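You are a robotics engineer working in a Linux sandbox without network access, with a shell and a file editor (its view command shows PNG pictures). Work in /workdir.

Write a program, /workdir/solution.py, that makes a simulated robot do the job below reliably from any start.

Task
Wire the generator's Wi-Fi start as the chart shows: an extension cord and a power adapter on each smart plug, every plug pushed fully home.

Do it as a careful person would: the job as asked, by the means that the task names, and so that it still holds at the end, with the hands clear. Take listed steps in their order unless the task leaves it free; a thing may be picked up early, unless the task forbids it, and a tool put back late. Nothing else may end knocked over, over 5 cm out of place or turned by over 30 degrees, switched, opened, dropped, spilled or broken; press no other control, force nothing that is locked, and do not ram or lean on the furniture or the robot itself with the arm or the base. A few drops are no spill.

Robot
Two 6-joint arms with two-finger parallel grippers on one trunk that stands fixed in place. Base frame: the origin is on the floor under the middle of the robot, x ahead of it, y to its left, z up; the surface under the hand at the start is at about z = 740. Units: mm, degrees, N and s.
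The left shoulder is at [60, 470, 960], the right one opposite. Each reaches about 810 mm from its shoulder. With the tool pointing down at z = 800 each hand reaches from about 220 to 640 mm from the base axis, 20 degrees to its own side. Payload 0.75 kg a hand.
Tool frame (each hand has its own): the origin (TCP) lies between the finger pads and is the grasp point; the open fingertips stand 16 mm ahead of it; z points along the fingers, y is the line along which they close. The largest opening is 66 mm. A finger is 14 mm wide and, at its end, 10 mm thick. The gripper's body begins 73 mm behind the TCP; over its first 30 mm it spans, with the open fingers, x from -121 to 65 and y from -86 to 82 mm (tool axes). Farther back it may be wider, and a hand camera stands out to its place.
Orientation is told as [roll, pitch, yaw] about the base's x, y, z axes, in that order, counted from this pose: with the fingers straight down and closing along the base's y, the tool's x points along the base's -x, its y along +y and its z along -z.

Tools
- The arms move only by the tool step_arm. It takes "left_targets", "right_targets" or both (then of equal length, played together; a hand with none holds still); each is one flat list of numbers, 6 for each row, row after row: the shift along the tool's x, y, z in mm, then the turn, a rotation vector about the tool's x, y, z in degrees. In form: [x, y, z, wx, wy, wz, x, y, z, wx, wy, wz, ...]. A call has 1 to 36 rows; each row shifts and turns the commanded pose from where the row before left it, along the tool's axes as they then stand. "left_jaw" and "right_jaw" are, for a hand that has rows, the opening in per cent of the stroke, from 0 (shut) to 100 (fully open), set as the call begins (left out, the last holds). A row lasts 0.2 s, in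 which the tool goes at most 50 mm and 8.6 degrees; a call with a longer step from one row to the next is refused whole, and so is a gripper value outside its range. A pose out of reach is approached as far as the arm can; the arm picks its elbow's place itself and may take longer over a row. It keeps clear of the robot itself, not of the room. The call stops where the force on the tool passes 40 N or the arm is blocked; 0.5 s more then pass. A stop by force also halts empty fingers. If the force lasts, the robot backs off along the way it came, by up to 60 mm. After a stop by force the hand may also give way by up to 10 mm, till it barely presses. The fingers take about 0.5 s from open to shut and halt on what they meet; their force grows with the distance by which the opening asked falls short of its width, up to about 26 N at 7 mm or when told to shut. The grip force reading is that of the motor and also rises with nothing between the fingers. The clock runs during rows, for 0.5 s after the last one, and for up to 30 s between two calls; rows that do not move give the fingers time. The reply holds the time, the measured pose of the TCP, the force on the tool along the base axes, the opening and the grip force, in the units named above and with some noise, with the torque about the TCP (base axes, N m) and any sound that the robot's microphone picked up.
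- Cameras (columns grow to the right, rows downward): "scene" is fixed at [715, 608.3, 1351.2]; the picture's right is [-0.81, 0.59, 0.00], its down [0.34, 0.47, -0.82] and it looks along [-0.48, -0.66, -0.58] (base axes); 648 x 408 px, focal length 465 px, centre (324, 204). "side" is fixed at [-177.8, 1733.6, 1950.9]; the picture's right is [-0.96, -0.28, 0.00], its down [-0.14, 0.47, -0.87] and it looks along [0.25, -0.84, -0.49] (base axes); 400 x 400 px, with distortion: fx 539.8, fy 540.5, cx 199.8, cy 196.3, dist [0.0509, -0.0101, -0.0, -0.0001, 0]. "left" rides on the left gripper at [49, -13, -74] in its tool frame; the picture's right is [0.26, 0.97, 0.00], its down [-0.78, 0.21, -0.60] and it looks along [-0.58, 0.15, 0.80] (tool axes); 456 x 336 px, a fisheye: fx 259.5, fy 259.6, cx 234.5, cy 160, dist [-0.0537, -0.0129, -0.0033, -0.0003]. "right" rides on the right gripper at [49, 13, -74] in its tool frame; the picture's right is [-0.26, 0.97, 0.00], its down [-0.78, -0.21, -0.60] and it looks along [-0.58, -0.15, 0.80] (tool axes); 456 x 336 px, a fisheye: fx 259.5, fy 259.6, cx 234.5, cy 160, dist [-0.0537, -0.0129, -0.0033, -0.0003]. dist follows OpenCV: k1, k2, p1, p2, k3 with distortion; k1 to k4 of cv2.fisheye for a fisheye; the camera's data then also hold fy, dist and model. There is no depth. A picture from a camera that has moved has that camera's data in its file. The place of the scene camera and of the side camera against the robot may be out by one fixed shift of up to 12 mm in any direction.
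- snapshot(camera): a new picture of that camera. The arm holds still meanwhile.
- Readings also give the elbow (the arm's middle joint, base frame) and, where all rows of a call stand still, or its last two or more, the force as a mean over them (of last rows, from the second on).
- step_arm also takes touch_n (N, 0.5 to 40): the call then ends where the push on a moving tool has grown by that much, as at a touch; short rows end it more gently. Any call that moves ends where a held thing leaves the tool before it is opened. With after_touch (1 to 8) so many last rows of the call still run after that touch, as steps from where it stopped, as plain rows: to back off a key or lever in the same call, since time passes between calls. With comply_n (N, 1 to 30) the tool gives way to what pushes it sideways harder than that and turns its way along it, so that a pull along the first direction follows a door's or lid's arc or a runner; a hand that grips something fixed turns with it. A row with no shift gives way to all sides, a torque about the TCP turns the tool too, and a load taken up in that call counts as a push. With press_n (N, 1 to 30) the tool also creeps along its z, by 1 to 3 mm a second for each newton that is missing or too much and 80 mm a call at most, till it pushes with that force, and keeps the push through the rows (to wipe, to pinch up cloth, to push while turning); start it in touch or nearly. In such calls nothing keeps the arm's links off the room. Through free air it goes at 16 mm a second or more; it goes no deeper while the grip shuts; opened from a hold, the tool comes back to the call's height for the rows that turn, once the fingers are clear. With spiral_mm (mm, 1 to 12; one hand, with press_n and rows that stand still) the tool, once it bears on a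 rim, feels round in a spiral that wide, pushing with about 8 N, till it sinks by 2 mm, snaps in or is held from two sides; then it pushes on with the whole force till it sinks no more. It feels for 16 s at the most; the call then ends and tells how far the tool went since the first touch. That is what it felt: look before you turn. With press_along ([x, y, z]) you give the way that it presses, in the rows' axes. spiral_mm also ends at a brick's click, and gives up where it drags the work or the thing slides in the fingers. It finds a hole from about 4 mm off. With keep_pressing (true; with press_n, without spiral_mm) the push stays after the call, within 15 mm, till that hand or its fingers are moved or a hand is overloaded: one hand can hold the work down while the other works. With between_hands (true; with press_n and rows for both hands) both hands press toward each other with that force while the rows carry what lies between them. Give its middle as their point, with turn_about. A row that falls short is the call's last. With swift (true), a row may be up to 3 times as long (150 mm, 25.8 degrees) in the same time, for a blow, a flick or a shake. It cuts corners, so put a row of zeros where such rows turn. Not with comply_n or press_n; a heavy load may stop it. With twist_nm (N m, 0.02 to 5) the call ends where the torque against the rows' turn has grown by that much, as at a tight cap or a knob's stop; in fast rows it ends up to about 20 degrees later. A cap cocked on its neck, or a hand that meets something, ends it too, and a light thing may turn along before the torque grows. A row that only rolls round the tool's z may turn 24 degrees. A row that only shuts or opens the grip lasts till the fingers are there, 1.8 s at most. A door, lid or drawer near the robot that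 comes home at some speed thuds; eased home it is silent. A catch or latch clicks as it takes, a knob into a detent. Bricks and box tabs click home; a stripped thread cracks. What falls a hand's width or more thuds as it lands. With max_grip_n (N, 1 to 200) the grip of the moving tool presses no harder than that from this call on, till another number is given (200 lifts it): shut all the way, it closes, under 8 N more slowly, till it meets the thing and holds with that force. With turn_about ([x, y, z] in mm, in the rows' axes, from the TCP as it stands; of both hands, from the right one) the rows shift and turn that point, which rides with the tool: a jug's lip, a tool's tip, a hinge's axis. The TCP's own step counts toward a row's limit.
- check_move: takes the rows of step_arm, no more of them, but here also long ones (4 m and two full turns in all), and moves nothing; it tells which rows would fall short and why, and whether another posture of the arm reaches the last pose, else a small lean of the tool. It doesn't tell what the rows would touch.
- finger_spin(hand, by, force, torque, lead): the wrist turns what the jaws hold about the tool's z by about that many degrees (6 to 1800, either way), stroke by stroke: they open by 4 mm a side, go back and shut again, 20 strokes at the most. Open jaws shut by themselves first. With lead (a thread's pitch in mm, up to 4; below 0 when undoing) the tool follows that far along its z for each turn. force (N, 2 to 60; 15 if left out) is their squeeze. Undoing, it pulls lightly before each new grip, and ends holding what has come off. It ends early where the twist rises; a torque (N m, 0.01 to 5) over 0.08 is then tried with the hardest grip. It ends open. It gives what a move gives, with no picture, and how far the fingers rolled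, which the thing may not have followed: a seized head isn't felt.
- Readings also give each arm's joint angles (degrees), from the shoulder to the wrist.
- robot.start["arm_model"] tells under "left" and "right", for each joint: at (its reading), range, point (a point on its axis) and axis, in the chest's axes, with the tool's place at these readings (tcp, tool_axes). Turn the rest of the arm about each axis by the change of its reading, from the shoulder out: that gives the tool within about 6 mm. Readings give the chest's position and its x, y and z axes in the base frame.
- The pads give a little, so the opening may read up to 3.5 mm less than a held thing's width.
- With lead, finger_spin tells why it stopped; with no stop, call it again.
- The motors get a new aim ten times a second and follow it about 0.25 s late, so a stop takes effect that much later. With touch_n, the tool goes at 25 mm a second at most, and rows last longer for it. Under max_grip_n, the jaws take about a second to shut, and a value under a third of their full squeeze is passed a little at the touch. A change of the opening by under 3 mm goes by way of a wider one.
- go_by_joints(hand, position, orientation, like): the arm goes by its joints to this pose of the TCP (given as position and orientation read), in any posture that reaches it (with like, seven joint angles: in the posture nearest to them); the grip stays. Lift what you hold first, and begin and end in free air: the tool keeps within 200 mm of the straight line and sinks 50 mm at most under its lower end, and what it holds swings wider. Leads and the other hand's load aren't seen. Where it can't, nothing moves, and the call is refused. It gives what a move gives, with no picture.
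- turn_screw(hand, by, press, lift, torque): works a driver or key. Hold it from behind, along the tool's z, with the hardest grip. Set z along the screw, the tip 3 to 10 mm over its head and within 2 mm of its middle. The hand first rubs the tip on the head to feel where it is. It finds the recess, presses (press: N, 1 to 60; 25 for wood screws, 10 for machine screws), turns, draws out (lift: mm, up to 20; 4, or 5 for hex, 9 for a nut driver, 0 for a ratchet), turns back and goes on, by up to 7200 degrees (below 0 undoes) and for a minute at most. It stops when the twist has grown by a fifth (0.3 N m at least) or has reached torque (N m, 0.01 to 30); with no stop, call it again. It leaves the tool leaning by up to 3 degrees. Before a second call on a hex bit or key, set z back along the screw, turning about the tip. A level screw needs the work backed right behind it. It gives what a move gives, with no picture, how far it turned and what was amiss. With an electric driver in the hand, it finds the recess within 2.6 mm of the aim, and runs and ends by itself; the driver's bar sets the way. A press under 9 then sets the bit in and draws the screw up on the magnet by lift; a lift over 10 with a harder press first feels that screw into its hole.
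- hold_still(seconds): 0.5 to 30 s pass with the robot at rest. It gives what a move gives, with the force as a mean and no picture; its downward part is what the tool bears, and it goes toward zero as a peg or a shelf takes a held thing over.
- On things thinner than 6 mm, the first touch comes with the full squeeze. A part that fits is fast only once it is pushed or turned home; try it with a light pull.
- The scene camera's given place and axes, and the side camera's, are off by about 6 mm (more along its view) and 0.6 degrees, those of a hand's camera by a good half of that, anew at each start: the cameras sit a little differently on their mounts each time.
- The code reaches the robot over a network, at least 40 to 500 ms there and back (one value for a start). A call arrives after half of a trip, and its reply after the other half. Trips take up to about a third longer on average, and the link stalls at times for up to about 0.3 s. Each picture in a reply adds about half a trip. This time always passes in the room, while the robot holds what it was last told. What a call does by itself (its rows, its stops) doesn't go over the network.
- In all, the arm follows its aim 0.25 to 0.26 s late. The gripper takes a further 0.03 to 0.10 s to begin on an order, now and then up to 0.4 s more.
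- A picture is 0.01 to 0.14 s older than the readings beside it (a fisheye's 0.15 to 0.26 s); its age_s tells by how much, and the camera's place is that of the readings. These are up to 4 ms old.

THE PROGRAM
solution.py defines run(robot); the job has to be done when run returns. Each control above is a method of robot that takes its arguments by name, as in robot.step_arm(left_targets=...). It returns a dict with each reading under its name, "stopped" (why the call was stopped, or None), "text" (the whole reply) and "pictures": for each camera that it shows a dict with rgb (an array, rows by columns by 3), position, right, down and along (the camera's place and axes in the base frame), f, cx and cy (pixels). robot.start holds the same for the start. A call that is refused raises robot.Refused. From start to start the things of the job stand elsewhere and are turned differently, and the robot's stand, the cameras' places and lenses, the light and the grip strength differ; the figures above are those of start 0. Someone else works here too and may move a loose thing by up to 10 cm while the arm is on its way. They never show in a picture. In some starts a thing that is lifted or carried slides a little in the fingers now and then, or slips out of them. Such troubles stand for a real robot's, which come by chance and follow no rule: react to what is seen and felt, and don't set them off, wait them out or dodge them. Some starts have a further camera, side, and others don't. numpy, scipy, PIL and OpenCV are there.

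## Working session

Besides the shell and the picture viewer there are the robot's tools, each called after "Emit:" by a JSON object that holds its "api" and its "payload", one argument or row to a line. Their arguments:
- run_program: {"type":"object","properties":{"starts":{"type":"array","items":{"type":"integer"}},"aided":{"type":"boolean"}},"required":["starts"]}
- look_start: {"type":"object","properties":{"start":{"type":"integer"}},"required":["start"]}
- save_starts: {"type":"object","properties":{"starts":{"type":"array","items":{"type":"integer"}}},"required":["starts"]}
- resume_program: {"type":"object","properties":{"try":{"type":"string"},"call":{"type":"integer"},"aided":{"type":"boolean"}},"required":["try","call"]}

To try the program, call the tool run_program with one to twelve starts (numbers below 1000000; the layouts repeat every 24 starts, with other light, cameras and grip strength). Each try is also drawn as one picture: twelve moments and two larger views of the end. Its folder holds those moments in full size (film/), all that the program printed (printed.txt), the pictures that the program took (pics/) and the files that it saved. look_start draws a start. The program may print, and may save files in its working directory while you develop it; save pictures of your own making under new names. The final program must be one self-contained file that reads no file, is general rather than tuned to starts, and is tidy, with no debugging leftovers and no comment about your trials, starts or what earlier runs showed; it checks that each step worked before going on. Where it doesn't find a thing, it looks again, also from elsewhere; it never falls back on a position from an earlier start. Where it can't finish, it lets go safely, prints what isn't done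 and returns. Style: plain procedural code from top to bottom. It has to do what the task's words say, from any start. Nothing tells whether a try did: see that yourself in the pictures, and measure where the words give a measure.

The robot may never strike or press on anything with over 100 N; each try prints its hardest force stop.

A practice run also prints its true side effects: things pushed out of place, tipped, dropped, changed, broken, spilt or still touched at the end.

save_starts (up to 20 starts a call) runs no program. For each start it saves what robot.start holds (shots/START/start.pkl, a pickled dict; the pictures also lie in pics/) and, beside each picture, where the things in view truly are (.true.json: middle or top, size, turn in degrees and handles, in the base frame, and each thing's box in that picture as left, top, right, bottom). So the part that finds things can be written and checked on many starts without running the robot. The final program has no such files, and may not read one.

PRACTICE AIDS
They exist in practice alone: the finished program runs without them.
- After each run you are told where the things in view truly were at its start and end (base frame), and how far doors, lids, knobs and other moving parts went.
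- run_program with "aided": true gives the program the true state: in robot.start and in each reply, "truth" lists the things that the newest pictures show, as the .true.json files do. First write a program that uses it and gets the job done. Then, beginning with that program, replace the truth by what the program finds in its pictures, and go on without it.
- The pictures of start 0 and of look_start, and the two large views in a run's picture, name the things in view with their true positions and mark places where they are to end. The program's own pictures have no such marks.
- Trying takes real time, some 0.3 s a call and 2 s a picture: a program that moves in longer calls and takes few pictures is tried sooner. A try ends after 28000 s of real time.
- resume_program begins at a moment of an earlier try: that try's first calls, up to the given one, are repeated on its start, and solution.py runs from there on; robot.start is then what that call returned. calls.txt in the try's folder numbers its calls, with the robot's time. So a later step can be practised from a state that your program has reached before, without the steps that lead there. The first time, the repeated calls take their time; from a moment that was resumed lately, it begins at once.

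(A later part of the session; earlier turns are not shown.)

```bash
cd /workdir && cat src/e_arms.py src/f_room.py
```

```text
# ---------------------------------------------------------------- the arms
# Joint angles and tool poses are the true ones: the readings plus the bias that the cameras reveal.

SIDE = {'left': 1., 'right': -1.}
OTHER = {'left': 'right', 'right': 'left'}
LINKS = [(2, (0, 0, 0)), (1, (60, 0, 300)), (1, (0, 0, 0)), (0, (300, 0, 0)), (1, (0, 0, 0)), (0, (200, 0, 0))]
WRIST_TO_TOOL = np.array([[0., 0, 1], [0, 1, 0], [-1, 0, 0]])
LOWEST = np.array([-170, -100, -85, -170, 12, -170.])
HIGHEST = np.array([170, 68, 85, 170, 120, 170.])
STIFFNESS = np.array([150, 300, 300, 60, 130, 12.5])  # N m a radian
FRICTION = np.array([.16, 1., .35, .1, .17, .1])  # degrees by which a joint trails its aim
SAG = np.array([.05, -.7, .2, 0, -.1, 0])
STROKE = 66.2
ROBOT = {}
ARMS = {}


class Trouble(Exception):
    """A step went wrong and has to be tried again."""


def frames(hand, joints):
    """The frame of each joint and, last, of the tool."""
    result = [pose((60, 470 * SIDE[hand], 960))]
    for (axis, link), angle in zip(LINKS, joints):
        R = turn(np.eye(3)[axis] * angle)
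        result.append(result[-1] @ pose(R @ link, R))
    return result[:-1] + [result[-1] @ pose(rotation=WRIST_TO_TOOL)]


def forward(hand, joints):
    return frames(hand, joints)[-1]


def solve(hand, T):
    """Joint angles for a tool pose. One out of reach gets a stretched elbow, beyond its range."""
    wrist = T[:3, 3] - 200 * T[:3, 2] - (60, 470 * SIDE[hand], 960)
    upper, bend, span = np.hypot(60, 300), np.arctan2(60, 300), length(wrist)
    shoulder = np.arccos(min((upper ** 2 + span ** 2 - 300 ** 2) / (2 * upper * span), 1))
    elbow = np.arccos(max((upper ** 2 + 300 ** 2 - span ** 2) / (2 * upper * 300), -1))
    rise = np.arctan2(wrist[2], length(wrist[:2]))
    q = np.degrees([np.arctan2(wrist[1], wrist[0]), np.pi / 2 - rise - shoulder - bend, np.pi / 2 - elbow + bend])
    R = (turn((0, 0, q[0])) @ turn((0, q[1] + q[2], 0))).T @ T[:3, :3] @ WRIST_TO_TOOL.T
    return np.r_[q, np.degrees([np.arctan2(R[1, 0], -R[2, 0]), np.arccos(np.clip(R[0, 0], -1, 1)),
                                np.arctan2(R[0, 1], R[0, 2])])]


def slack(joints):
    """Degrees left to the nearest limit. A nearly stretched elbow counts as one."""
    return min((joints - LOWEST).min(), (HIGHEST - joints).min(), (joints[2] + 66) / 2)


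def jacobian(hand, joints, point):
    """Shift (mm a radian) and turn of a point that rides with the tool, for each joint, in base axes."""
    chain = frames(hand, joints)
    axes = np.array([T[:3, axis] for T, (axis, _) in zip(chain, LINKS)])
    return np.c_[np.cross(axes, point - np.array([T[:3, 3] for T in chain[:-1]])), axes].T


def leaning(position, direction, tilt):
    """A tool pose with the fingers leaning toward a direction. A positive tilt puts the camera on top."""
    return pose(position, turn((0, 0, direction + 180)) @ turn((0, tilt, 0)) @ np.diag([-1., 1, -1]))


def raised(T, height):
    return pose((0, 0, height)) @ T


def read_joints(hand):
    reply = ROBOT['reply']
    R = Rotation.from_euler('xyz', reply[hand + '_orientation'], degrees=True).as_matrix()
    return solve(hand, pose(reply[hand + '_position'], R @ np.diag([-1., 1, -1])))


def joints_now(hand):
    return read_joints(hand) + ARMS[hand]['bias']


def tool_now(hand):
    return forward(hand, joints_now(hand))


def opening_now(hand):
    return ROBOT['reply'][hand + '_opening']


def aim_for(hand, joints, way=0):
    """The aim that leaves the joints at these angles when each comes from the given way (-1 to 1)."""
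    low, high = ARMS[hand]['lead']
    return joints - ARMS[hand]['bias'] + (low + high) / 2 + (high - low) / 2 * way


def divide(hand, waypoints, pace):
    """Joint angles along the waypoints in steps of at most pace mm, and a turn to match."""
    path = []
    for a, b in zip(waypoints, waypoints[1:]):
        poses = [forward(hand, a + (b - a) * t) for t in np.linspace(0, 1, 9)]
        steps = np.array([offset(inverse(p) @ q) for p, q in zip(poses, poses[1:])]) * 8
        count = int(max(np.linalg.norm(steps[:, :3], axis=1).max() / pace, abs(b - a).max() / 12,
                        np.linalg.norm(steps[:, 3:], axis=1).max() / min(7, pace / 2))) + 1
        path += [a + (b - a) * (k + 1) / count for k in range(count)]
    return path


def drive(aims, pace=35, rest=2, **options):
    """Takes one or both arms through lists of aims, and notes what is heard."""
    paths = {hand: divide(hand, [ARMS[hand]['aim']] + list(aims[hand]), pace) for hand in aims}
    count = max(map(len, paths.values())) + rest
    for first in range(0, count, 36):
        for hand, path in paths.items():
            part = (path + path[-1:] * count)[first:min(first + 36, count)]
            poses = [forward(hand, q) for q in [ARMS[hand]['aim']] + part]
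            options[hand + '_targets'] = [float(v) for a, b in zip(poses, poses[1:]) for v in offset(inverse(a) @ b)]
            ARMS[hand]['aim'] = part[-1]
        reply = ROBOT['reply'] = ROBOT['robot'].step_arm(**options)
        ROBOT['snapped'] |= 'snap' in str(reply.get('heard'))
        if reply['stopped'] or 'out of reach' in reply['text']:
            for hand in paths:
                ARMS[hand]['aim'] = read_joints(hand)
            raise Trouble(reply['stopped'] or 'the arm fell short')


def jaw(hand, opening):
    return {hand + '_jaw': float(np.clip(100 * opening / STROKE, 0, 100))}


def grip(hand, opening):
    drive({hand: [ARMS[hand]['aim']]}, rest=4, **jaw(hand, opening))


def learn_lead(hand, way, gain):
    """Notes how far the joints that have just turned the given way trail their aims."""
    arm = ARMS[hand]
    miss = np.clip(arm['aim'] - aim_for(hand, joints_now(hand), way), -1, 1)
    arm['lead'] += gain * miss * abs(way) * np.where([way < 0, way > 0], 1, .5)


def follow(hand, waypoints, pace=35, **options):
    """Goes through lists of joint angles in free air."""
    changes = np.diff([joints_now(hand)] + list(waypoints), axis=0)
    drive({hand: [aim_for(hand, q, np.clip(change / .05, -1, 1)) for q, change in zip(waypoints, changes)]},
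          pace, **options)


def line(hand, start, end):
    """Joint angles along a straight line between two tool poses."""
    change = offset(inverse(start) @ end)
    count = int(length(change[:3]) / 20 + length(change[3:]) / 10) + 1
    return [solve(hand, start @ step(change * (k + 1) / count)) for k in range(count)]


def go_straight(hand, T, pace=15, **options):
    follow(hand, line(hand, tool_now(hand), T), pace, **options)


def run_up(hand, T, direction, attempt):
    """Comes to a pose with every joint turning the way it will go on along a direction, so friction is repeatable."""
    q = solve(hand, T)
    rate = solve(hand, pose(direction) @ T) - q
    way = np.where(rate < 0, -1., 1.)
    back = way * np.maximum(5 * abs(rate), (.3, .3, .3, .8, .5, .8))
    drive({hand: [aim_for(hand, q - back, -way)] * 2 + [aim_for(hand, q - back * t, way) for t in (1, .7, .4, .15, 0)]},
          pace=12)
    learn_lead(hand, way, max(.9 / (1 + .6 * attempt), .3))


def onward(hand, T):
    """The aims that continue a run-up to a pose."""
    return [ARMS[hand]['aim'] + q - joints_now(hand) for q in line(hand, tool_now(hand), T)]


def give(hand, point, force):
    """How far the joints' aims must lead to push with a force (N) at a point."""
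    return np.degrees(jacobian(hand, joints_now(hand), point)[:3].T @ force / 1000 / STIFFNESS)


def relax(hands):
    """Lets the arms stay where they are without pushing."""
    drive({hand: [aim_for(hand, joints_now(hand))] for hand in hands}, pace=4)


# ---------------------------------------------------------------- what is where, and keeping clear of it

PLACES = {}  # each thing's pose
SEATS = {}  # for what is plugged in: its host, and its pose in the host's axes


def kind_of(name):
    return name if name in SHAPES else name.split()[-1]


def family(name):
    """'cord', 'smart plug', 'adapter', 'barrel' or the name of a fixture."""
    kind = kind_of(name)
    return 'smart plug' if 'smart' in kind else 'cord' if ' ' in kind else kind


def members(name):
    """A thing and what is plugged into it, each with its pose in the thing's axes."""
    return [(name, np.eye(4))] + [(other, T) for other, (host, T) in SEATS.items() if host == name]


def note_place(name, T):
    for other, inside in members(name):
        PLACES[other] = T @ inside


def shape_of(name):
    """A thing's shape with what is plugged into it."""
    shape = SHAPES[kind_of(name)]
    if len(members(name)) == 1:
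        return shape
    solids = [(carry(T, solid), mix) for other, T in members(name)
              for solid, mix in SHAPES[kind_of(other)]['solids'] if len(solid) > 4]
    hosts = members(name) if family(name) == 'smart plug' else members(name)[:1]
    return {**shape, 'solids': solids,
            'spots': [(tuple(carry(T, point).round(1)), material, sign) for other, T in hosts
                      for point, material, sign in SHAPES[kind_of(other)]['spots'] if sign > 0 and material != 'bench']}


def brick(low, high, count=(2, 2, 2)):
    return np.stack(np.meshgrid(*map(np.linspace, low, high, count)), -1).reshape(-1, 3)


@cache
def bounds(kind):
    """The corners of a simple solid around a kind of thing."""
    solids = [solid for solid, mix in SHAPES[kind]['solids'] if mix]
    return brick(np.vstack(solids).min(0), np.vstack(solids).max(0)) if solids else SHAPES[kind]['solids'][0][0]


def walls(points):
    """Twelve planes that bound a solid with up to eight corners."""
    return np.resize(ConvexHull(points).equations, (12, 4))


HAND_BLOCKS = [(np.eye(4), (-26, -86, -104), (26, 86, -73), (4, 14, 3)),
               (np.eye(4), (-33, -33, -235), (33, 33, -104), (3, 3, 7)),
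               (pose((-88, 0, -114), (0, 27, 0)), (-24, -25, -23), (24, 25, 23), (6, 6, 5)),
               (pose((54, 0, -79)), (-24, -25, -12), (14, 25, 12), (4, 5, 3))]


def finger_points(opening):
    return np.array([(x * (7 + (16 - z) / 3), side * (opening / 2 + y * (10 - min(z, 0) * .42)), z)
                     for z in range(16, -62, -6) for x in np.linspace(-1, 1, 7) for y in (0, .5, 1) for side in (-1, 1)
                     if y == 1 or abs(x) == 1])


@cache
def hand_points(opening):
    """Points all over the hand, in the tool's axes."""
    return np.vstack([finger_points(opening)] + [carry(T, brick(*block)) for T, *block in HAND_BLOCKS])


def load_points(name):
    """Points all over a thing and what is plugged into it, in its own axes."""
    return np.vstack([carry(T, brick(bounds(kind_of(other))[0], bounds(kind_of(other))[-1], (5, 4, 3)))
                      for other, T in members(name)])


def laden_points(hand):
    """Points all over a hand and what it holds, in the tool's axes."""
    arm = ARMS[hand]
    points = hand_points(round(opening_now(hand)))
    return np.vstack([points, carry(arm['grasp'], load_points(arm['holds']))]) if arm['holds'] else points


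def obstacles(without=(), hands=(), shrink=0):
    """The things that lie about, except the named ones, and the given hands, as bounding planes.
    Loose things may be shrunk, to let the fingers nudge them aside."""
    skipped = [other for name in [*without, *(arm['holds'] for arm in ARMS.values())] if name
               for other, _ in members(name)]
    room = [walls(carry(T, bounds(kind_of(name)))) + (0, 0, 0, shrink * (' ' in name and name not in SEATS))
            for name, T in PLACES.items() if name not in skipped]
    for hand in hands:
        fingers_and_load = laden_points(hand)[laden_points(hand)[:, 2] > -65]
        blocks = [carry(T, brick(low, high)) for T, low, high, _ in HAND_BLOCKS]
        room += [walls(carry(tool_now(hand), points))
                 for points in blocks + [brick(fingers_and_load.min(0), fingers_and_load.max(0))]]
    return np.reshape(room, (-1, 12, 4))


def clearance(points, room):
    """The least distance from the points to the obstacles; below zero inside one."""
    if not len(room):
        return np.inf
    return float((room.reshape(-1, 4) @ np.c_[points, np.ones(len(points))].T).reshape(len(room), 12, -1).max(1).min())


def ease(hand, poses, points, room, floor=3):
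    """How freely a hand takes all these poses: 1 with room to spare, below 0 not at all."""
    result = min(1, *[slack(solve(hand, T)) / 12 for T in poses])
    for T in poses:
        if result > 0:
            placed = carry(T, points)
            result = min(result, (clearance(placed, room) - 2) / 10, (placed[:, 2].min() - BENCH - floor) * 10)
    return result


def travel(hand, goal, pace=35, **options):
    """Goes to a tool pose up, over and down, as low as keeps clear of everything."""
    room, points, start = obstacles(hands=[OTHER[hand]]), laden_points(hand), tool_now(hand)
    routes = []
    for rise in (0, 30, 60, 100, 150):
        top = min(start[2, 3], goal[2, 3]) + rise
        first, last = (raised(T, max(0, top - T[2, 3])) for T in (start, goal))
        over = [solve(hand, first), solve(hand, last)]
        path = divide(hand, over, 20)
        gaps = [min(clearance(placed, room), placed[:, 2].min() - BENCH)
                for placed in (carry(forward(hand, q), points) for q in path)]
        if rise == 0 or min(map(slack, over)) > -8:
            routes.append((min(min(gaps), 22) - rise / 25,
                           line(hand, start, first)[:int(top - start[2, 3] > 1) * 99] + over[1:]
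                           + line(hand, last, goal)[:int(top - goal[2, 3] > 1) * 99]))
    follow(hand, max(routes, key=lambda route: route[0])[1], pace, **options)
```

```bash
cd /workdir && cat src/g_look.py src/h_handle.py
```

```text
# ---------------------------------------------------------------- looking

ALIKE = [('green socket', 'green plug'), ('orange socket', 'orange plug'), ('green smart plug',), ('red smart plug',),
         ('START adapter', 'STOP adapter'), ('START barrel', 'STOP barrel')]
FIXTURES = {'outlet': 'left', 'relay': 'right'}
MOUNTS = {'left': pose((48.55, -12.87, -73.9), (-31.147, -23.986, 72.427)),
          'right': pose((48.55, 12.87, -73.9), (-25.684, -33.359, 100.793))}
BIAS_SPREAD = np.array([.7, .7, .7, 2, 2, 2])


def find_mount(hand, picture):
    """Where the camera truly sits on the hand, from the fingertips in its picture."""
    view, shape, given = develop(picture), fingers(STROKE), inverse(MOUNTS[hand])
    fits = [fit(view, shape, T, (4, 4, 4, .3, .3, .3), prior=given)
            for T in [given] + search(view, shape, [given], 25)]
    return inverse(max(fits, key=lambda found: found['match'])['T'])


def place_camera(view):
    arm = ARMS[view['hand']]
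    view['tool'] = forward(view['hand'], view['joints'] + arm['bias'])
    view['camera'] = view['tool'] @ arm['mount']
    view['maps'] = {}


def look(hand, picture=None):
    """A view from a hand's camera, with what the two hands hide in it."""
    view = develop(picture or ROBOT['robot'].snapshot(camera=hand)['pictures'][hand])
    view.update(hand=hand, joints=read_joints(hand))
    place_camera(view)
    other = inverse(view['camera']) @ tool_now(OTHER[hand])
    body = {'solids': [(carry(T, brick(low, high)), None) for T, low, high, _ in HAND_BLOCKS]}
    view['covering'] = (covers(fingers(opening_now(hand)), inverse(ARMS[hand]['mount']))
                        + covers(fingers(opening_now(OTHER[hand])), other) + covers(body, other))
    pixels = np.dstack(np.indices(view['blank'].shape)[::-1])
    view['masked'] = view['blank'] | hidden(rays(view, pixels), view['covering'], .015)
    return view


def look_at(hand, point, direction, distance):
    """Takes a view of a point from as steeply above as the arm can, leaning about the given way."""
    room, points = obstacles(hands=[OTHER[hand]]), hand_points(STROKE)
    for swing, tilt in sorted(product((0, 25, -25, 50, -50, 90, -90), (25, 10, -5, -20)),
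                              key=lambda choice: abs(choice[0]) / 40 - choice[1] / 15):
        T = leaning((0, 0, 0), direction + swing, tilt)
        T = pose(point - carry(T @ MOUNTS[hand], np.multiply((0, -.17, .985), distance))) @ T
        if ease(hand, [T, raised(T, -25)], points, room) > .7:
            travel(hand, T, **jaw(hand, STROKE))
            return look(hand)
    return None


def park(hand):
    travel(hand, leaning((330, 330 * SIDE[hand], 930), -90 * SIDE[hand], 35), **jaw(hand, STROKE))


def sightings(views, name):
    """Everything that the views show of this thing's kind."""
    shape = shape_of(name)
    if family(name) == 'cord':
        shape = SHAPES[name.replace('plug', 'socket')]
    expected = [PLACES[other] for names in ALIKE if name in names for other in names if other in PLACES]
    return [found for view in views for found in detect(view, shape, family(name) == 'cord', expected)]


def plausible(name, found, within):
    """Whether a sighting lies at about the right height, and not on the chart."""
    shape = SHAPES[kind_of(name)]
    centre = middle(shape, seen_pose(found))
    height = seen_pose(found)[2, 3] - BENCH - shape['rest']
    if name in FIXTURES:
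        return abs(height) < within and centre[1] * SIDE[FIXTURES[name]] > 80
    on_chart = centre[0] > 650
    if 'chart' in PLACES:
        x, y, _ = carry(inverse(PLACES['chart']), centre)
        on_chart = x > 5 and abs(y) < 225
    return -within < height < within + 30 and not on_chart


def assign(names, seen, least):
    """Gives the best distinct sightings to the loose ones among things that look alike; returns those it placed."""
    shape = SHAPES[kind_of(names[0])]
    held = [arm['holds'] for arm in ARMS.values()]
    loose = [name for name in names if name not in SEATS and name not in held]
    taken = [middle(shape, PLACES[name]) for name in names if name not in loose]
    chosen = []
    for found in sorted(seen, key=lambda found: -found['quality']):
        centre = middle(shape, seen_pose(found))
        if (found['quality'] > least and plausible(names[0], found, 10) and len(chosen) < len(loose)
                and all(length(centre - other) > 20 for other in taken)):
            taken.append(centre)
            chosen.append(found)

    def cost(name, found):
        way = min(length(seen_pose(found)[:3, 3] - PLACES[name][:3, 3]), 150) if name in PLACES else 0
        return way + (100 * prong_match(found) * (1 if 'socket' in name else -1) if family(name) == 'cord' else 0)

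    order = min(permutations(loose, len(chosen)), key=lambda order: sum(map(cost, order, chosen)))
    for name, found in zip(order, chosen):
        note_place(name, grounded(shape, found))
    return order


def calibrate_arms(marks):
    """Finds the joints' biases under which all sightings of each flat thing agree and lie level on the bench."""
    names = sorted({name for name, _ in marks})
    starts = {name: seen_pose(found) for name, found in sorted(marks, key=lambda mark: mark[1]['quality'])}
    views = {id(found['view']): found['view'] for _, found in marks}
    noise = np.diag([1, 1, 2, .5, .5, .5])
    weights = [np.linalg.cholesky(np.linalg.inv(np.linalg.inv(found['H'] + 1e-4 * np.eye(6)) + noise)).T
               for _, found in marks]

    def misses(values):
        biases = dict(zip(SIDE, values[:12].reshape(2, 6)))
        cameras = {key: forward(view['hand'], view['joints'] + biases[view['hand']]) @ ARMS[view['hand']]['mount']
                   for key, view in views.items()}
        lying = {name: pose((x, y, BENCH + SHAPES[kind_of(name)]['rest']), (0, 0, yaw))
                 for name, (x, y, yaw) in zip(names, values[12:].reshape(-1, 3))}
        return np.concatenate([values[:12] / np.tile(BIAS_SPREAD, 2)] + [
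            weight @ offset(inverse(cameras[id(found['view'])] @ found['T']) @ lying[name])
            for weight, (name, found) in zip(weights, marks)])

    values = np.concatenate([ARMS[hand]['bias'] for hand in SIDE]
                            + [(*starts[name][:2, 3], heading(starts[name])) for name in names])
    for loss in ('soft_l1', 'cauchy'):
        values = least_squares(misses, values, loss=loss, max_nfev=15).x
    for hand, bias in zip(SIDE, values[:12].reshape(2, 6)):
        ARMS[hand]['bias'] = bias


def find_chart(views):
    yaws = np.arange(-40, 41, 2)
    scores = sum(tally(view, SHAPES['chart'], yaws) for view in views)
    k, i, j = np.unravel_index(np.argmax(scores), scores.shape)
    PLACES['chart'] = pose((*GRID[i, j], BENCH), (0, 0, yaws[k]))


def interpret(views, seen):
    """Calibrates the arms on what the survey saw and places everything; tells whether all was found."""
    PLACES.clear()
    marks = [(name, found) for name in ('outlet', 'relay', 'green smart plug', 'red smart plug')
             for view in views for found in sorted(seen[name], key=lambda found: -found['quality'])
             if found['view'] is view and found['quality'] > .5 and plausible(name, found, 25)]
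    for _ in range(2):
        calibrate_arms(list({(name, id(found['view'])): (name, found) for name, found in marks[::-1]}.values()))
        for view in views:
            place_camera(view)
        PLACES.clear()
        find_chart(views)
        marks = []
        for names in ALIKE + [(name,) for name in FIXTURES]:
            marks += [(name, found) for name in assign(names, seen[names[0]], .55) if family(name) != 'cord'
                      for found in sorted(seen[names[0]], key=lambda found: -found['quality'])
                      if found['quality'] > .5 and length(offset(inverse(PLACES[name]) @ seen_pose(found))) < 20]
    return len(PLACES) == 13


def pair_leads():
    """Each adapter lies side by side with its own barrel plug; the nearer pair is taken for START."""
    adapters = sorted((PLACES['START adapter'], PLACES['STOP adapter']), key=lambda T: T[0, 3])
    barrels = min(permutations((PLACES['START barrel'], PLACES['STOP barrel'])), key=lambda order: sum(
        np.sqrt(length(offset(inverse(a) @ b) - (0, -64, -9, 0, 0, 0))) for a, b in zip(adapters, order)))
    for label, adapter_pose, barrel_pose in zip(('START', 'STOP'), adapters, barrels):
        PLACES[label + ' adapter'], PLACES[label + ' barrel'] = adapter_pose, barrel_pose


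def survey(views):
    """Looks over the bench with both hands, again from other sides while anything is missing."""
    spots_to_see = {'left': [(380, 140, -90), (550, 200, 180), (480, 0, -100), (400, 60, 190)],
                    'right': [(360, -220, 90), (550, -290, 180), (520, -160, 100), (480, -20, 100)]}
    seen = {name: sightings(views, name) for name in [names[0] for names in ALIKE] + list(FIXTURES)}
    for swing, distance in ((0, 270), (-35, 220), (30, 300)):
        for hand in SIDE:
            for x, y, direction in spots_to_see[hand]:
                view = look_at(hand, np.array((x, y, BENCH + 20)), direction + swing * SIDE[hand], distance)
                if view:
                    views.append(view)
                    for name in seen:
                        seen[name] += sightings([view], name)
                    view['maps'].clear()
            park(hand)
        if interpret(views, seen):
            pair_leads()
            return True
    return False


def find(hand, name):
    """Looks for a thing where it was last seen, then round about, and notes all that it sees."""
    last = middle(SHAPES[kind_of(name)], PLACES[name])
    near = [((0, 0), 0, 200), ((0, 0), -50, 270), ((-60, 70), 0, 250), ((-60, -70), 0, 250), ((70, 0), -90, 250)]
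    trips = [(hand, last + (*shift, 0), swing, distance) for shift, swing, distance in near]
    trips += [(looker, np.array((x, y * SIDE[looker], BENCH)), 0, 280) for looker in (hand, OTHER[hand])
              if not ARMS[looker]['holds'] for x in (320, 500) for y in (0, 170, 340)]
    for looker, point, swing, distance in trips:
        if looker != hand:
            park(hand)
        view = look_at(looker, point, (swing - 90) * SIDE[looker], distance)
        placed = [other for names in ALIKE if view and any(other not in SEATS for other in names)
                  for other in assign(names, sightings([view], names[0]), .58 if name in names else .72)]
        if looker != hand:
            park(looker)
        if name in placed:
            return
    raise Trouble(f'the {name} is nowhere to be seen')


def begin(robot):
    ROBOT.update(robot=robot, reply=robot.start, snapped=False)
    PLACES.clear()
    SEATS.clear()
    for hand in SIDE:
        ARMS[hand] = {'aim': read_joints(hand), 'bias': np.zeros(6), 'holds': None, 'grasp': None,
                      'lead': np.array([SAG - FRICTION, SAG + FRICTION]),
                      'mount': find_mount(hand, robot.start['pictures'][hand])}
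    return [look(hand, robot.start['pictures'][hand]) for hand in SIDE]


# ---------------------------------------------------------------- picking up and putting down

# The fingers lean toward the thing's x axis turned by facing and swing; the pads meet it at point, where it is
# width across; the fingertips stay above the bench by clear.
Grasp = namedtuple('Grasp', 'point width facing swing tilt clear cost')
PADS = {'cord': ((-14, 0), 26.6, 2.), 'barrel': ((-12, 0), 12.6, 1.5),
        'smart plug': ((-18.5, 5.1), 61.7, 3.), 'adapter': ((-18, 0), 55.4, 3.)}


def working_grasps(name, facing=0):
    """The grasps that leave a thing's mating face free and in the camera's sight."""
    point, width, clear = PADS[family(name)]
    swings = (0, 5, -5, 10, -10) if width < 30 else (0,)
    return [Grasp(point, width, facing, swing, tilt, clear, abs(swing) / 25 + cost)
            for tilt, cost in {35: 0, 32: .15, 39: .15, 43: .4, 29.5: .45}.items() for swing in swings]


def carrying_grasps(name):
    """The grasps that serve just to move a thing: also by its tail, or across its faces beside the prongs."""
    point, width, clear = PADS[family(name)]
    holds = [(point, width, 0, clear, 0)] + {
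        'cord': [((-40, 0), 17, 0, 3, .3)], 'barrel': [],
        'smart plug': [((-18.5, 22), 37.1, 90, 9, .1), ((-18.5, -19), 37.1, 90, 9, .2)],
        'adapter': [((-18, y), 35.9, 90, 9, .2) for y in (-20, 20)]}[family(name)]
    return [Grasp(point, width, facing + flip, swing, tilt, clear, cost + abs(tilt) / 150 + abs(swing) / 40)
            for point, width, facing, clear, cost in holds for flip in (0, 180)
            for swing in ((0, 12, -12) if width < 40 else (0,)) for tilt in (0, 12, -12, 24, -24, 35, -35, -43, -50)]


def grasp_opening(grasp):
    return min(round(grasp.width + (20 if grasp.facing % 180 else 11) + abs(grasp.swing) / 4), STROKE)


def grasp_pose(name, T, grasp):
    """The tool's pose for a grasp on a thing that lies at T."""
    up = T[:3, 2] * np.sign(T[2, 2]) if family(name) in ('smart plug', 'adapter') else np.array((0, 0, 1.))
    side = np.cross(up, T[:3, 0]) / length(np.cross(up, T[:3, 0]))
    frame = pose(carry(T, (*grasp.point, 0)), np.c_[T[:3, 0], side, np.cross(T[:3, 0], side)])
    tilt = np.radians(grasp.tilt)
    reach = (SHAPES[kind_of(name)]['rest'] - grasp.clear - 7 * abs(np.sin(tilt))) / np.cos(tilt)
    return frame @ leaning((0, 0, 0), grasp.facing + grasp.swing, grasp.tilt) @ pose((0, 0, reach - 16))


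def downward(T):
    """The way to come down to a grasp so that the camera keeps the thing in sight."""
    way = T[:3, :3] @ (-.574, 0, .819) - (0, 0, 1)
    return way / length(way)


def hovering(T, height):
    return pose(-height * downward(T)) @ T


def grasp_ease(hand, name, T, grasp, room):
    goal = grasp_pose(name, T, grasp)
    return ease(hand, [goal, hovering(goal, 40)], hand_points(grasp_opening(grasp)), room, floor=-6)


def best_grasps(hands, name, grasps, room, least):
    """The hands and grasps that can take a thing where it lies with the least ease given, the best first."""
    rated = [(grasp_ease(hand, name, PLACES[name], grasp, room), hand, grasp) for hand in hands for grasp in grasps]
    return [choice[1:] for choice in sorted(rated, key=lambda choice: choice[2].cost - choice[0]) if choice[0] > least]


def places_near(name, T, turns):
    """Flat poses for a thing round about a pose, the nearest first."""
    shifts = np.arange(-200, 201, 25)
    centre = middle(SHAPES[kind_of(name)], np.eye(4)) * (1, 1, 0)
    x, y, _ = carry(T, centre)
    for dx, dy, yaw in sorted(product(shifts, shifts, turns), key=lambda c: np.hypot(c[0], c[1]) + abs(c[2])):
        if 280 < x + dx < 580 and -420 < y + dy < 330:
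            yield pose((x + dx, y + dy, BENCH + SHAPES[kind_of(name)]['rest']), (0, 0, heading(T) + yaw)) @ pose(-centre)


def free_place(hand, name, grasp, then=None):
    """The nearest place where a hand can lay a thing clear of others, and where another grasp can then take it."""
    room, body = obstacles([name]), load_points(name)
    start = solve(hand, grasp_pose(name, PLACES[name], grasp))
    turns = (0, 15, -15, 30, -30) + (() if family(name) == 'cord' else (60, -60, 90, -90, 135, -135, 180))
    for T in places_near(name, PLACES[name], turns):
        if ((not then or grasp_ease(then[0], name, T, then[1], room) > .55) and clearance(carry(T, body), room) > 10
                and grasp_ease(hand, name, T, grasp, room) > .15
                and abs(solve(hand, grasp_pose(name, T, grasp)) - start).max() < 200):
            return T
    return None


def sight(hand, name, radius, least):
    """Looks at a thing from close by and notes where it lies."""
    view, shape = look(hand), shape_of(name)
    round_shape = family(name) in ('cord', 'barrel')
    turns = [(roll, 0, yaw) for yaw in ((-8, 0, 8) if radius > 10 else (0,))
             for roll in ((0, 90) if family(name) == 'cord' and radius > 10 else (0,))]
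    found = refine(view, shape, PLACES[name], radius, (6, 6, 3, 8 if round_shape else 2, 3, 6), turns)
    if found['match'] < least or colour_share(view, shape, found['T']) < .5:
        raise Trouble(f'the {name} is not where it was')
    note_place(name, grounded(shape, found))


def take(hand, name, grasp, working):
    """Comes down on a thing, guided by the camera, shuts the fingers and lifts it."""
    def goal():
        return grasp_pose(name, PLACES[name], grasp)

    over = 2 * SHAPES[kind_of(name)]['rest'] - grasp.clear + 4
    room_to_err = np.clip((grasp_opening(grasp) - grasp.width) / 6, .8, 2)
    travel(hand, hovering(goal(), over + 30), **jaw(hand, grasp_opening(grasp)))
    sight(hand, name, 30, .55 if working else .4)
    for attempt in range(8):
        run_up(hand, hovering(goal(), over), downward(goal()), attempt)
        sight(hand, name, 6, .55 if working else .4)
        miss = offset(inverse(hovering(goal(), over)) @ tool_now(hand))
        if abs(miss[1]) < room_to_err and length(miss[:3]) < 3 and length(miss[3:]) < 3:
            break
    else:
        raise Trouble(f'the hand does not settle over the {name}')
    drive({hand: onward(hand, goal())}, pace=8)
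    if length(tool_now(hand)[:3, 3] - goal()[:3, 3]) > 5:
        raise Trouble(f'something is in the way at the {name}')
    grip(hand, 0)
    flat = pose((0, 0, 0), (0 if PLACES[name][2, 2] > 0 or family(name) != 'smart plug' else 180, 0, 0))
    inside = inverse(grasp_pose(name, flat, grasp._replace(swing=0))) @ flat
    if family(name) == 'cord' and working and 18 < opening_now(hand) < 23:
        inside = inside @ pose(rotation=(90, 0, 0))
    elif abs(opening_now(hand) - grasp.width + 1) > (3 if working else 7):
        raise Trouble(f'the fingers did not shut squarely on the {name}')
    ARMS[hand].update(holds=name, grasp=inside, hold=grasp._replace(swing=0))
    go_straight(hand, hovering(tool_now(hand), 30))


def held_pose(hand):
    return tool_now(hand) @ ARMS[hand]['grasp']


def check_grasp(hand):
    """Measures how the thing sits in the fingers, and that it still sits well."""
    arm = ARMS[hand]
    pivot = carry(inverse(arm['grasp']), (0, 0, 6))
    view = look(hand)
    fits = [refine(view, shape_of(arm['holds']), held_pose(hand) @ pose(pivot, pitch * arm['grasp'][1, :3])
                   @ pose(-pivot), 12, (4, 4, 4, 5, 5, 5)) for pitch in (0, -12, 12)]
    found = max(fits, key=lambda found: found['match'])
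    if found['match'] < .55:
        raise Trouble(f'the {arm["holds"]} is not seen in the fingers')
    arm['grasp'] = arm['mount'] @ found['T']
    pads = carry(inverse(arm['grasp']), (0, 0, 8))
    lean = np.degrees(np.arcsin(abs(arm['grasp'][2, 0])))
    if abs(pads[0] - arm['hold'].point[0]) > 7 or length(pads[1:] - (arm['hold'].point[1], 0)) > 9 or not 25 < lean < 52:
        raise Trouble(f'the {arm["holds"]} has shifted in the fingers')


def let_go(hand):
    """Opens the fingers and draws the hand back."""
    arm = ARMS[hand]
    if arm['holds'] and arm['holds'] not in SEATS:
        note_place(arm['holds'], held_pose(hand))
    arm['holds'] = None
    grip(hand, opening_now(hand) + 12)
    T = tool_now(hand)
    go_straight(hand, raised(T @ pose((0, 0, -25)), 25))


def put_down(hand, T):
    arm = ARMS[hand]
    goal = grasp_pose(arm['holds'], T, arm['hold'])
    travel(hand, hovering(goal, 25), pace=25)
    go_straight(hand, goal, pace=8)
    let_go(hand)


def lay_down(hand):
    """Puts what the hand holds on the nearest free place; a smart plug where the left hand can take it again."""
    name, grasp = ARMS[hand]['holds'], ARMS[hand]['hold']
    note_place(name, held_pose(hand))
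    then = ('left', working_grasps(name, 180)[0]) if family(name) == 'smart plug' else None
    place = free_place(hand, name, grasp, then)
    if place is None:
        raise Trouble(f'there is no room for the {name}')
    put_down(hand, place)


def fetch(hand, name, grasps, slack_mm):
    """Moves a thing, with either hand, to where the given hand can take it well; tells whether it could."""
    hands = [mover for mover in SIDE if not ARMS[mover]['holds']]
    room = obstacles([name], shrink=slack_mm)
    for mover, grasp in best_grasps(hands, name, carrying_grasps(name), room, 0)[:12:2]:
        place = free_place(mover, name, grasp, (hand, grasps[0]))
        if place is not None:
            if mover != hand:
                park(hand)
                find(mover, name)
            take(mover, name, grasp, False)
            put_down(mover, place)
            if mover != hand:
                park(mover)
            return True
    return False


def within_reach(hand, name, facing=0):
    """Finds a thing and, if need be, moves it until a working grasp is possible; returns that grasp."""
    grasps = working_grasps(name, facing)
    for _ in range(4):
        find(hand, name)
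        for slack_mm, least in ((0, .3), (0, .1), (8, 0)):
            choices = best_grasps([hand], name, grasps, obstacles([name], shrink=slack_mm), least)
            if choices:
                return choices[0][1]
            if fetch(hand, name, grasps, slack_mm):
                break
        else:
            break
    raise Trouble(f'the {name} is out of reach')


def pick(hand, name, facing=0):
    take(hand, name, within_reach(hand, name, facing), True)
    check_grasp(hand)
```

```bash
cd /workdir && cat src/i_insert.py src/j_run.py; cat hook.py; cat tr.sh mk.sh ed.py; cat show.py
```

```text
# ---------------------------------------------------------------- plugging in
# A seat is the held thing's pose in its host's axes once it is home. The host is a box, or is held by the other hand.
# The link is the host's pose as the cameras measured it, in the axes of the hand that holds it or else of the base.

def holders(host):
    return [hand for hand in SIDE if ARMS[hand]['holds'] == host]


def anchor(host):
    return next((tool_now(hand) for hand in holders(host)), np.eye(4))


def prong_length(hand):
    return max(solid[:, 0].max() for solid, _ in SHAPES[kind_of(ARMS[hand]['holds'])]['solids'])


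def prong_tips(hand, home):
    """How deep the prongs are in, and how far off the middle."""
    return carry(inverse(home) @ held_pose(hand), (prong_length(hand), 0, 0))


def backed_off(hand, home, gap):
    """The tool's pose with the held thing this far short of home."""
    return home @ pose((-gap, 0, 0)) @ inverse(ARMS[hand]['grasp'])


def measure(hand, host, link, radius=0):
    """Looks at the held thing and its host together; renews the grasps and returns the link."""
    hands = [hand] + holders(host)
    views = [look(looker) for looker in hands]
    shapes = [shape_of(ARMS[hand]['holds']), shape_of(host)]
    if host in FIXTURES:
        shapes[0] = {**shapes[0], 'solids': [solid for solid in shapes[0]['solids'] if solid[0][:, 0].max() < 1]}
    priors = ([inverse(held_pose(hand)) @ anchor(host) @ link]
              + [inverse(ARMS[looker]['mount']) @ ARMS[looker]['grasp'] for looker in hands])
    poses = list(priors)
    if radius:
        found = refine(views[0], shapes[1], anchor(host) @ link, radius, (4, 4, 4, 2, 2, 2),
                       covering=covers(shapes[0], poses[1]))
        poses[0] = inverse(poses[1]) @ found['T']
    spreads = [(5, 5, 5, 3, 3, 3)] + [(1, 1, 1, 2, 2, 2)] * len(hands)
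    poses, matches = fit_pair(views, shapes, poses, priors, spreads)
    if min(matches[::2]) < .45 or max(matches[1::2]) < .35:
        raise Trouble(f'the {ARMS[hand]["holds"]} is not seen at the {host}')
    for looker, T in zip(hands, poses[1:]):
        ARMS[looker]['grasp'] = ARMS[looker]['mount'] @ T
    return inverse(anchor(host)) @ held_pose(hand) @ poses[0]


def enter(hand, host, seat, link):
    """Lines the prongs up before their holes and slips them in with little force."""
    aside = [0, 0, 0, .8, -.8, 0, 1.6, -1.6]
    for attempt in range(20):
        home = anchor(host) @ link @ seat @ pose((0, 0, aside[0]))
        run_up(hand, backed_off(hand, home, prong_length(hand) + (1.5 if attempt else 3.5)), home[:3, 0], attempt)
        link = measure(hand, host, link)
        home = anchor(host) @ link @ seat @ pose((0, 0, aside[0]))
        depth, *off = prong_tips(hand, home)
        if length(off) > 1 or length(angles(inverse(home) @ held_pose(hand))) > 3:
            continue
        aims = onward(hand, pose(home[:3, 0] * (2 - depth)) @ tool_now(hand))
        drive({hand: aims + [aims[-1] + give(hand, home[:3, 3], 5 * home[:3, 0])]}, pace=1.5)
        link = measure(hand, host, link)
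        if prong_tips(hand, anchor(host) @ link @ seat)[0] > 1.4:
            return link
        aside.pop(0)
        if not aside:
            break
    raise Trouble(f'the {ARMS[hand]["holds"]} does not enter the {host}')


def push_home(hand, host, seat, link):
    """Pushes along the prongs, harder step by step, until they snap home."""
    braced = {holder: joints_now(holder) for holder in holders(host)}
    ROBOT['snapped'] = False
    for force in (6, 12, 15, 18, 21, 24, 27, 30):
        home = anchor(host) @ link @ seat
        way, point = home[:3, 0], home[:3, 3]
        gap = prong_length(hand) - prong_tips(hand, home)[0]
        if ROBOT['snapped'] or gap < -3:
            break
        goal = backed_off(hand, home, gap - 1)
        q = solve(hand, goal)
        aims = {holder: [aim_for(holder, joints) + give(holder, point, -force * way)]
                for holder, joints in braced.items()}
        aims[hand] = [aim_for(hand, q, np.clip((solve(hand, pose(way) @ goal) - q) / .03, -1, 1))
                      + give(hand, point, force * way)]
        drive(aims, pace=2.5)
    relax([hand, *braced])


def insert(hand, host, seat):
    """From just before its host, puts the held thing in and checks that it is home."""
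    for holder in [hand] + holders(host):
        check_grasp(holder)
    link = next((ARMS[holder]['grasp'] for holder in holders(host)), PLACES[host])
    go_straight(hand, backed_off(hand, anchor(host) @ link @ seat, prong_length(hand) + 9))
    link = enter(hand, host, seat, measure(hand, host, link, 28))
    for _ in range(3):
        push_home(hand, host, seat, link)
        link = measure(hand, host, link, 0)
        gap = prong_length(hand) - prong_tips(hand, anchor(host) @ link @ seat)[0]
        if gap < (2 if ROBOT['snapped'] else .4):
            return
    raise Trouble(f'the {ARMS[hand]["holds"]} does not go home in the {host}')


def box_seat(hand, box, label):
    """Of the ways in which the held thing fits a box's socket, the one that the hand takes most freely."""
    room, points = obstacles(), hand_points(round(opening_now(hand)) + 12)
    rolls = range(0, 360, 15 if box == 'relay' else 180)
    seats = [pose((0, SOCKET_GAP * (1 if label == 'STOP' else -1), 0), turn((0, 0, roll)) @ turn((0, 90, 0)))
             for roll in rolls]

    def freedom(seat):
        poses = [backed_off(hand, PLACES[box] @ seat, gap) for gap in (9, 45)]
        return ease(hand, poses, points, room) + min(slack(solve(hand, T)) for T in poses) / 100

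    seat = max(seats, key=freedom)
    if freedom(seat) < 0:
        raise Trouble(f'the hand cannot reach {label} on the {box}')
    return seat


def plug_into_box(name, box, label):
    hand = FIXTURES[box]
    park(OTHER[hand])
    pick(hand, name)
    seat = box_seat(hand, box, label)
    travel(hand, backed_off(hand, PLACES[box] @ seat, 40), pace=25)
    insert(hand, box, seat)
    SEATS[name] = box, seat
    note_place(box, PLACES[box])
    let_go(hand)


def meeting(seat):
    """The seat, or its upside down twin, and the tools' poses for joining what the hands hold low over the bench."""
    def tools(place, roll, seat):
        T = place @ pose(rotation=(roll, 0, 0))
        return {'left': T @ inverse(ARMS['left']['grasp'] @ seat), 'right': T @ inverse(ARMS['right']['grasp'])}

    roll, seat = min(product(range(0, 360, 45), (seat, seat @ pose(rotation=(180, 0, 0)))),
                     key=lambda choice: max(T[2, 2] for T in tools(np.eye(4), *choice).values()))
    room, points = obstacles(), {hand: laden_points(hand) for hand in SIDE}
    places = list(product((0, -30, 30, -60, 60), (0, -40, 40, -80), (0, 20, 40, 70, 100), (0, 15, -15)))
    for least in (.7, .1):
        for x, y, z, yaw in sorted(places, key=lambda place: length(np.multiply(place, (1, 1, 2, 3)))):
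            poses = tools(pose((400 + x, y, BENCH + 50 + z), (0, 0, 90 + yaw)), roll, seat)
            away = pose(turn((0, 0, yaw)) @ (0, -40, 0)) @ poses['right']
            if min(ease('left', [poses['left']], points['left'], room, 10),
                   ease('right', [poses['right'], away], points['right'], room, 10)) > least:
                return seat, poses['left'], away
    raise Trouble('the hands have no room to meet')


def stand_by(hand):
    travel(hand, leaning((380, 240 * SIDE[hand], BENCH + 110), -90 * SIDE[hand], 35), pace=25)


def join(host, facing, name, seat):
    """Plugs a thing, with the right hand, into a host in the left, and lays both down by the smart plug."""
    park('right')
    within_reach('left', host, facing)
    stand_by('left')
    pick('right', name)
    stand_by('right')
    pick('left', host, facing)
    seat, left, right = meeting(seat)
    travel('left', left, pace=25)
    relax(['left'])
    travel('right', right, pace=25)
    insert('right', host, seat)
    if family(host) == 'smart plug':
        keeper, SEATS[name] = 'left', (host, seat)
    else:
        keeper, SEATS[host] = 'right', (name, inverse(seat))
    let_go(OTHER[keeper])
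    park(OTHER[keeper])
    lay_down(keeper)


# ---------------------------------------------------------------- the job

def recover():
    """Draws the hands back, lays down what they still hold and takes them clear."""
    relax(SIDE)
    for hand in ('right', 'left'):
        arm = ARMS[hand]
        if arm['holds'] and opening_now(hand) > 6:
            go_straight(hand, pose(-25 * held_pose(hand)[:3, 0]) @ tool_now(hand))
            lay_down(hand)
        else:
            let_go(hand)
        park(hand)


def run(robot):
    if not survey(begin(robot)):
        print('Nothing is wired: not all parts were found.')
        return
    chains = [('START', 'green', 'green smart plug'), ('STOP', 'orange', 'red smart plug')]
    jobs = {f'{label} barrel': (plug_into_box, f'{label} barrel', 'relay', label) for label, _, _ in chains}
    for label, colour, smart in chains:
        jobs[f'{colour} socket'] = (join, f'{colour} socket', 0, smart, pose(rotation=(0, 0, 180)))
        jobs[f'{label} adapter'] = (join, smart, 180, f'{label} adapter', pose((-37.1, 0, 0)))
    for label, colour, _ in chains:
        jobs[f'{colour} plug'] = (plug_into_box, f'{colour} plug', 'outlet', label)
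    for _ in range(2):
        for name, (job, *arguments) in jobs.items():
            for _ in range(2):
                if name not in SEATS:
                    try:
                        job(*arguments)
                    except Trouble as trouble:
                        print(f'Trouble with the {name}: {trouble}.')
                        recover()
    for hand in SIDE:
        park(hand)
    missing = [name for name in jobs if name not in SEATS]
    print('Not plugged in: ' + ', '.join(missing) + '.' if missing else 'Everything is plugged in.')


# ================= development hook
import pickle, time, sys, traceback
np.set_printoptions(precision=1, suppress=True, linewidth=200)
DEV = {'call': 0, 'depth': 0, 'log': [], 'quiet': 0, 'out': open('trace.txt', 'w', buffering=1), 't0': time.time(), 'states': {}}
def note(*a): print('%4d %5.0f' % (DEV['call'], ROBOT['reply']['time'] if ROBOT else 0), ' ' * DEV['depth'], *a, file=DEV['out'])
class Spy:
    def __init__(s, r): s.r, s.start, s.Refused = r, r.start, r.Refused
    def snapshot(s, **k):
        r = s.r.snapshot(**k); DEV['call'] += 1; DEV['truth'] = r.get('truth'); return r
    def step_arm(s, **k):
        r = s.r.step_arm(**k); DEV['call'] += 1
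        extra = [l for l in r['text'].split('\n') if not l.startswith(('time', 'left_', 'right_', 'chest', 'left joints', 'right joints', 'truth', 'stops so far'))]
        if extra: note('TEXT', extra)
        if DEV.get('loud'):
            ROBOT['reply'] = r
            note('   ', *[f"{h[0]} p{tool_now(h)[:3,3]} F{np.array(r[h+'_force'])} o{r[h+'_opening']}" for h in SIDE if h + '_targets' in k])
        return r
def brief(v):
    if isinstance(v, Grasp): return 'G(%s f%d s%d t%d)' % (v.point, v.facing, v.swing, v.tilt)
    if isinstance(v, np.ndarray) and v.shape == (4, 4): return '%s/%.0f' % (v[:3, 3].round(), heading(v))
    return str(v) if isinstance(v, (str, int, bool, float, np.ndarray)) else '.'
def traced(name, loud=False, after=None):
    f = globals()[name]
    def g(*a, **k):
        note(name, *map(brief, a)); DEV['depth'] += 1; was = DEV.get('loud'); DEV['loud'] = loud or was
        try:
            r = f(*a, **k)
            if after: after(r, *a)
            return r
        except Trouble as t:
            if not hasattr(t, 'told'): note('TROUBLE', t); t.told = True
            raise
        finally: DEV['depth'] -= 1; DEV['loud'] = was
    globals()[name] = g
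def plain_arms(): return pickle.loads(pickle.dumps({h: {**a, 'hold': tuple(a.get('hold') or ())} for h, a in ARMS.items()}))
def overlay(view, shape, T, cov):
    e = outline(view, shape, T, cov, spacing=2.5)
    if len(e['pixels']):
        m, c = find_edges(view, e, 1.); view['entry']['dots'].append((np.float32(e['pixels']), (c > .3) & (abs(m) < 1)))
_look, _refine, _fit_pair, _detect = look, refine, fit_pair, detect
def look(hand, picture=None):
    view = _look(hand, picture); f = sys._getframe(1)
    tag = f.f_back.f_code.co_name if f.f_code.co_name[0] == '<' else f.f_code.co_name
    view['entry'] = {'call': DEV['call'], 'hand': hand, 'tag': tag, 'dots': [], 'joints': view['joints'], 'camera': view['camera'], 'truth': DEV.get('truth'),
                     'arms': plain_arms(), 'reply': {k: v for k, v in ROBOT['reply'].items() if k not in ('pictures', 'truth', 'arm_model')}, 'places': dict(PLACES), 'seats': dict(SEATS)}
    DEV['log'].append(view['entry']); return view
def detect(view, shape, *r):
    DEV['quiet'] += 1; R = _detect(view, shape, *r); DEV['quiet'] -= 1
    for f in R: overlay(view, shape, f['T'], view['covering'])
    return R
def refine(view, shape, guess, *a, **k):
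    f = _refine(view, shape, guess, *a, **k)
    if not DEV['quiet']:
        if view['entry']['tag'] != 'measure': overlay(view, shape, f['T'], view['covering'])
        note('fit m%.2f sh%.2f' % (f['match'], f['share']), 'd', offset(inverse(guess) @ seen_pose(f)))
    return f
def fit_pair(views, shapes, poses, priors, spreads, *a):
    P, m = _fit_pair(views, shapes, poses, priors, spreads, *a)
    for k, v in enumerate(views):
        own = P[k + 1]; oth = own @ (inverse(P[0]) if k else P[0])
        overlay(v, shapes[k], own, v['covering'] + (covers(shapes[1 - k], oth) if len(views) > 1 else [])); overlay(v, shapes[1 - k], oth, v['covering'] + covers(shapes[k], own))
        v['entry']['pair'] = (poses, priors, P)
    note('pair', np.round(m, 2).tolist(), 'dX', offset(inverse(priors[0]) @ P[0]), 'slip', *[offset(inverse(a) @ b) for a, b in zip(priors[1:], P[1:])])
    return P, m
_measure = measure
def measure(hand, host, link, *a):
    link = _measure(hand, host, link, *a); home = anchor(host) @ link @ DEV['seat']
    note('tips', prong_tips(hand, home), 'ang', angles(inverse(home) @ held_pose(hand)))
    return link
_insert = insert
def insert(hand, host, seat):
    DEV['seat'] = seat; return _insert(hand, host, seat)
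def checkpoint(*a):
    DEV['states'][DEV['call']] = pickle.dumps((PLACES, SEATS, plain_arms())); note('checkpoint')
def restore(robot, folder, call):
    D = pickle.load(open(f'/workdir/runs/{folder}/log.pkl', 'rb'))
    P, S, A = pickle.loads(D['states'][call]) if call in D['states'] else [(l['places'], l['seats'], l['arms']) for l in D['log'] if l['call'] == call][0]
    for a in A.values(): a['hold'] = a['hold'] and Grasp(*a['hold'])
    PLACES.update(P); SEATS.update(S); ARMS.update(A); DEV['call'] = call
    ROBOT.update(robot=robot, reply=robot.start, snapped=False)
for n in ('recover', 'find', 'fetch', 'put_down', 'let_go', 'park', 'lay_down', 'sight', 'enter', 'within_reach', 'stand_by'): traced(n)
for n in ('plug_into_box', 'join', 'pick', 'insert'): traced(n, after=checkpoint)
traced('push_home', True)
traced('survey', after=lambda r, *a: (note(r, ARMS['left']['bias'], ARMS['right']['bias'], *[f'{n} {brief(T)}' for n, T in PLACES.items()]), checkpoint()))
traced('take', after=lambda r, h, *a: note('opening', opening_now(h)))
traced('check_grasp', after=lambda r, h: note('pads', carry(inverse(ARMS[h]['grasp']), (0, 0, 8)), 'lean %.0f' % np.degrees(np.arcsin(ARMS[h]['grasp'][2, 0]))))
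_run_up = run_up
def run_up(hand, T, *d):
    _run_up(hand, T, *d); note('run_up miss', offset(inverse(T) @ tool_now(hand)))
_grip, _onward = grip, onward
def onward(hand, T): DEV['goal'] = T; return _onward(hand, T)
def grip(hand, opening):
    if opening == 0: note('before shutting: miss (base)', tool_now(hand)[:3, 3] - DEV['goal'][:3, 3], 'F', np.array(ROBOT['reply'][hand + '_force']))
    _grip(hand, opening)
def developing(f):
    def g(robot):
        try: f(Spy(robot))
        except Exception: print(traceback.format_exc()[-900:])
        finally:
            note('end: real %.0f s, cpu %.0f s' % (time.time() - DEV['t0'], time.process_time()))
            pickle.dump({'log': DEV['log'], 'states': DEV['states']}, open('log.pkl', 'wb'))
    return g
#!/bin/bash
# tr.sh RUN FROM TO
awk -v a=$2 -v b=$3 '$1>=a && $1<=b' /workdir/runs/$1/trace.txt | grep -v "checkpoint\| sight \|within_reach\|check_grasp" | sed 's/  */ /g; s/\[ /[/g; s/ \]/]/g; s/-0\. /0 /g; s/\. / /g' | cut -d' ' -f2,4- | cut -c1-${4:-150}
#!/bin/bash
# no arguments: the final program; else the sources with the given development files
cd /workdir; cat src/*.py "$@" > solution.py; python3 -m py_compile solution.py
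def edit(name,*pairs):
    p='/workdir/'+name if '.' in name else __import__('glob').glob(f'/workdir/src/{name}_*.py')[0]; s=open(p).read()
    for a,b in zip(pairs[::2],pairs[1::2]):
        assert s.count(a)==1,(p,s.count(a),a); s=s.replace(a,b)
    open(p,'w').write(s)
import sys,pickle,glob,cv2,numpy as np
from mont import mont
# show.py RUN calls|tags [scale] [cols] [crop x0 y0 x1 y1]
d=glob.glob('/workdir/runs/'+sys.argv[1])[0]; L=pickle.load(open(d+'/log.pkl','rb'))['log']
sel=eval(sys.argv[2]); s=float(sys.argv[3]) if len(sys.argv)>3 else 1.
box=eval(sys.argv[4]) if len(sys.argv)>4 else (0,0,456,336); dots=len(sys.argv)<6
ims=[];lab=[]
F={h:sorted(glob.glob(f'{d}/pics/*_{h}.png'),key=lambda f:int(f.split('/')[-1].split('_')[0]))[L[0]['tag']!='begin' and glob.glob(f'{d}/pics/000_{h}.png')!=[]:] for h in ('left','right')}
for l in L:
    f=[F[l['hand']].pop(0)] if F[l['hand']] else []
    if l['call'] in sel or l['tag'] in sel:
        if not f: continue
        im=(255*(cv2.imread(f[0])/255)**.8).astype('uint8'); im=cv2.resize(im,None,fx=s,fy=s,interpolation=cv2.INTER_CUBIC)
        for P,good in l['dots']*dots:
            for p,g in zip(P,good): cv2.circle(im,tuple(np.round(((p+.5)*s-.5)*16).astype(int)),10 if s<2 else 14,(0,255,255) if g else (255,0,255),-1,cv2.LINE_AA,4)
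        x0,y0,x1,y1=[int(v*s) for v in box]; ims.append(im[y0:y1,x0:x1].copy()); lab.append(f"{l['call']} {l['hand'][0]} {l['tag']}")
mont(ims,min(len(ims),int(1850/ims[0].shape[1])),'/workdir/v/a.png',1,lab)
```

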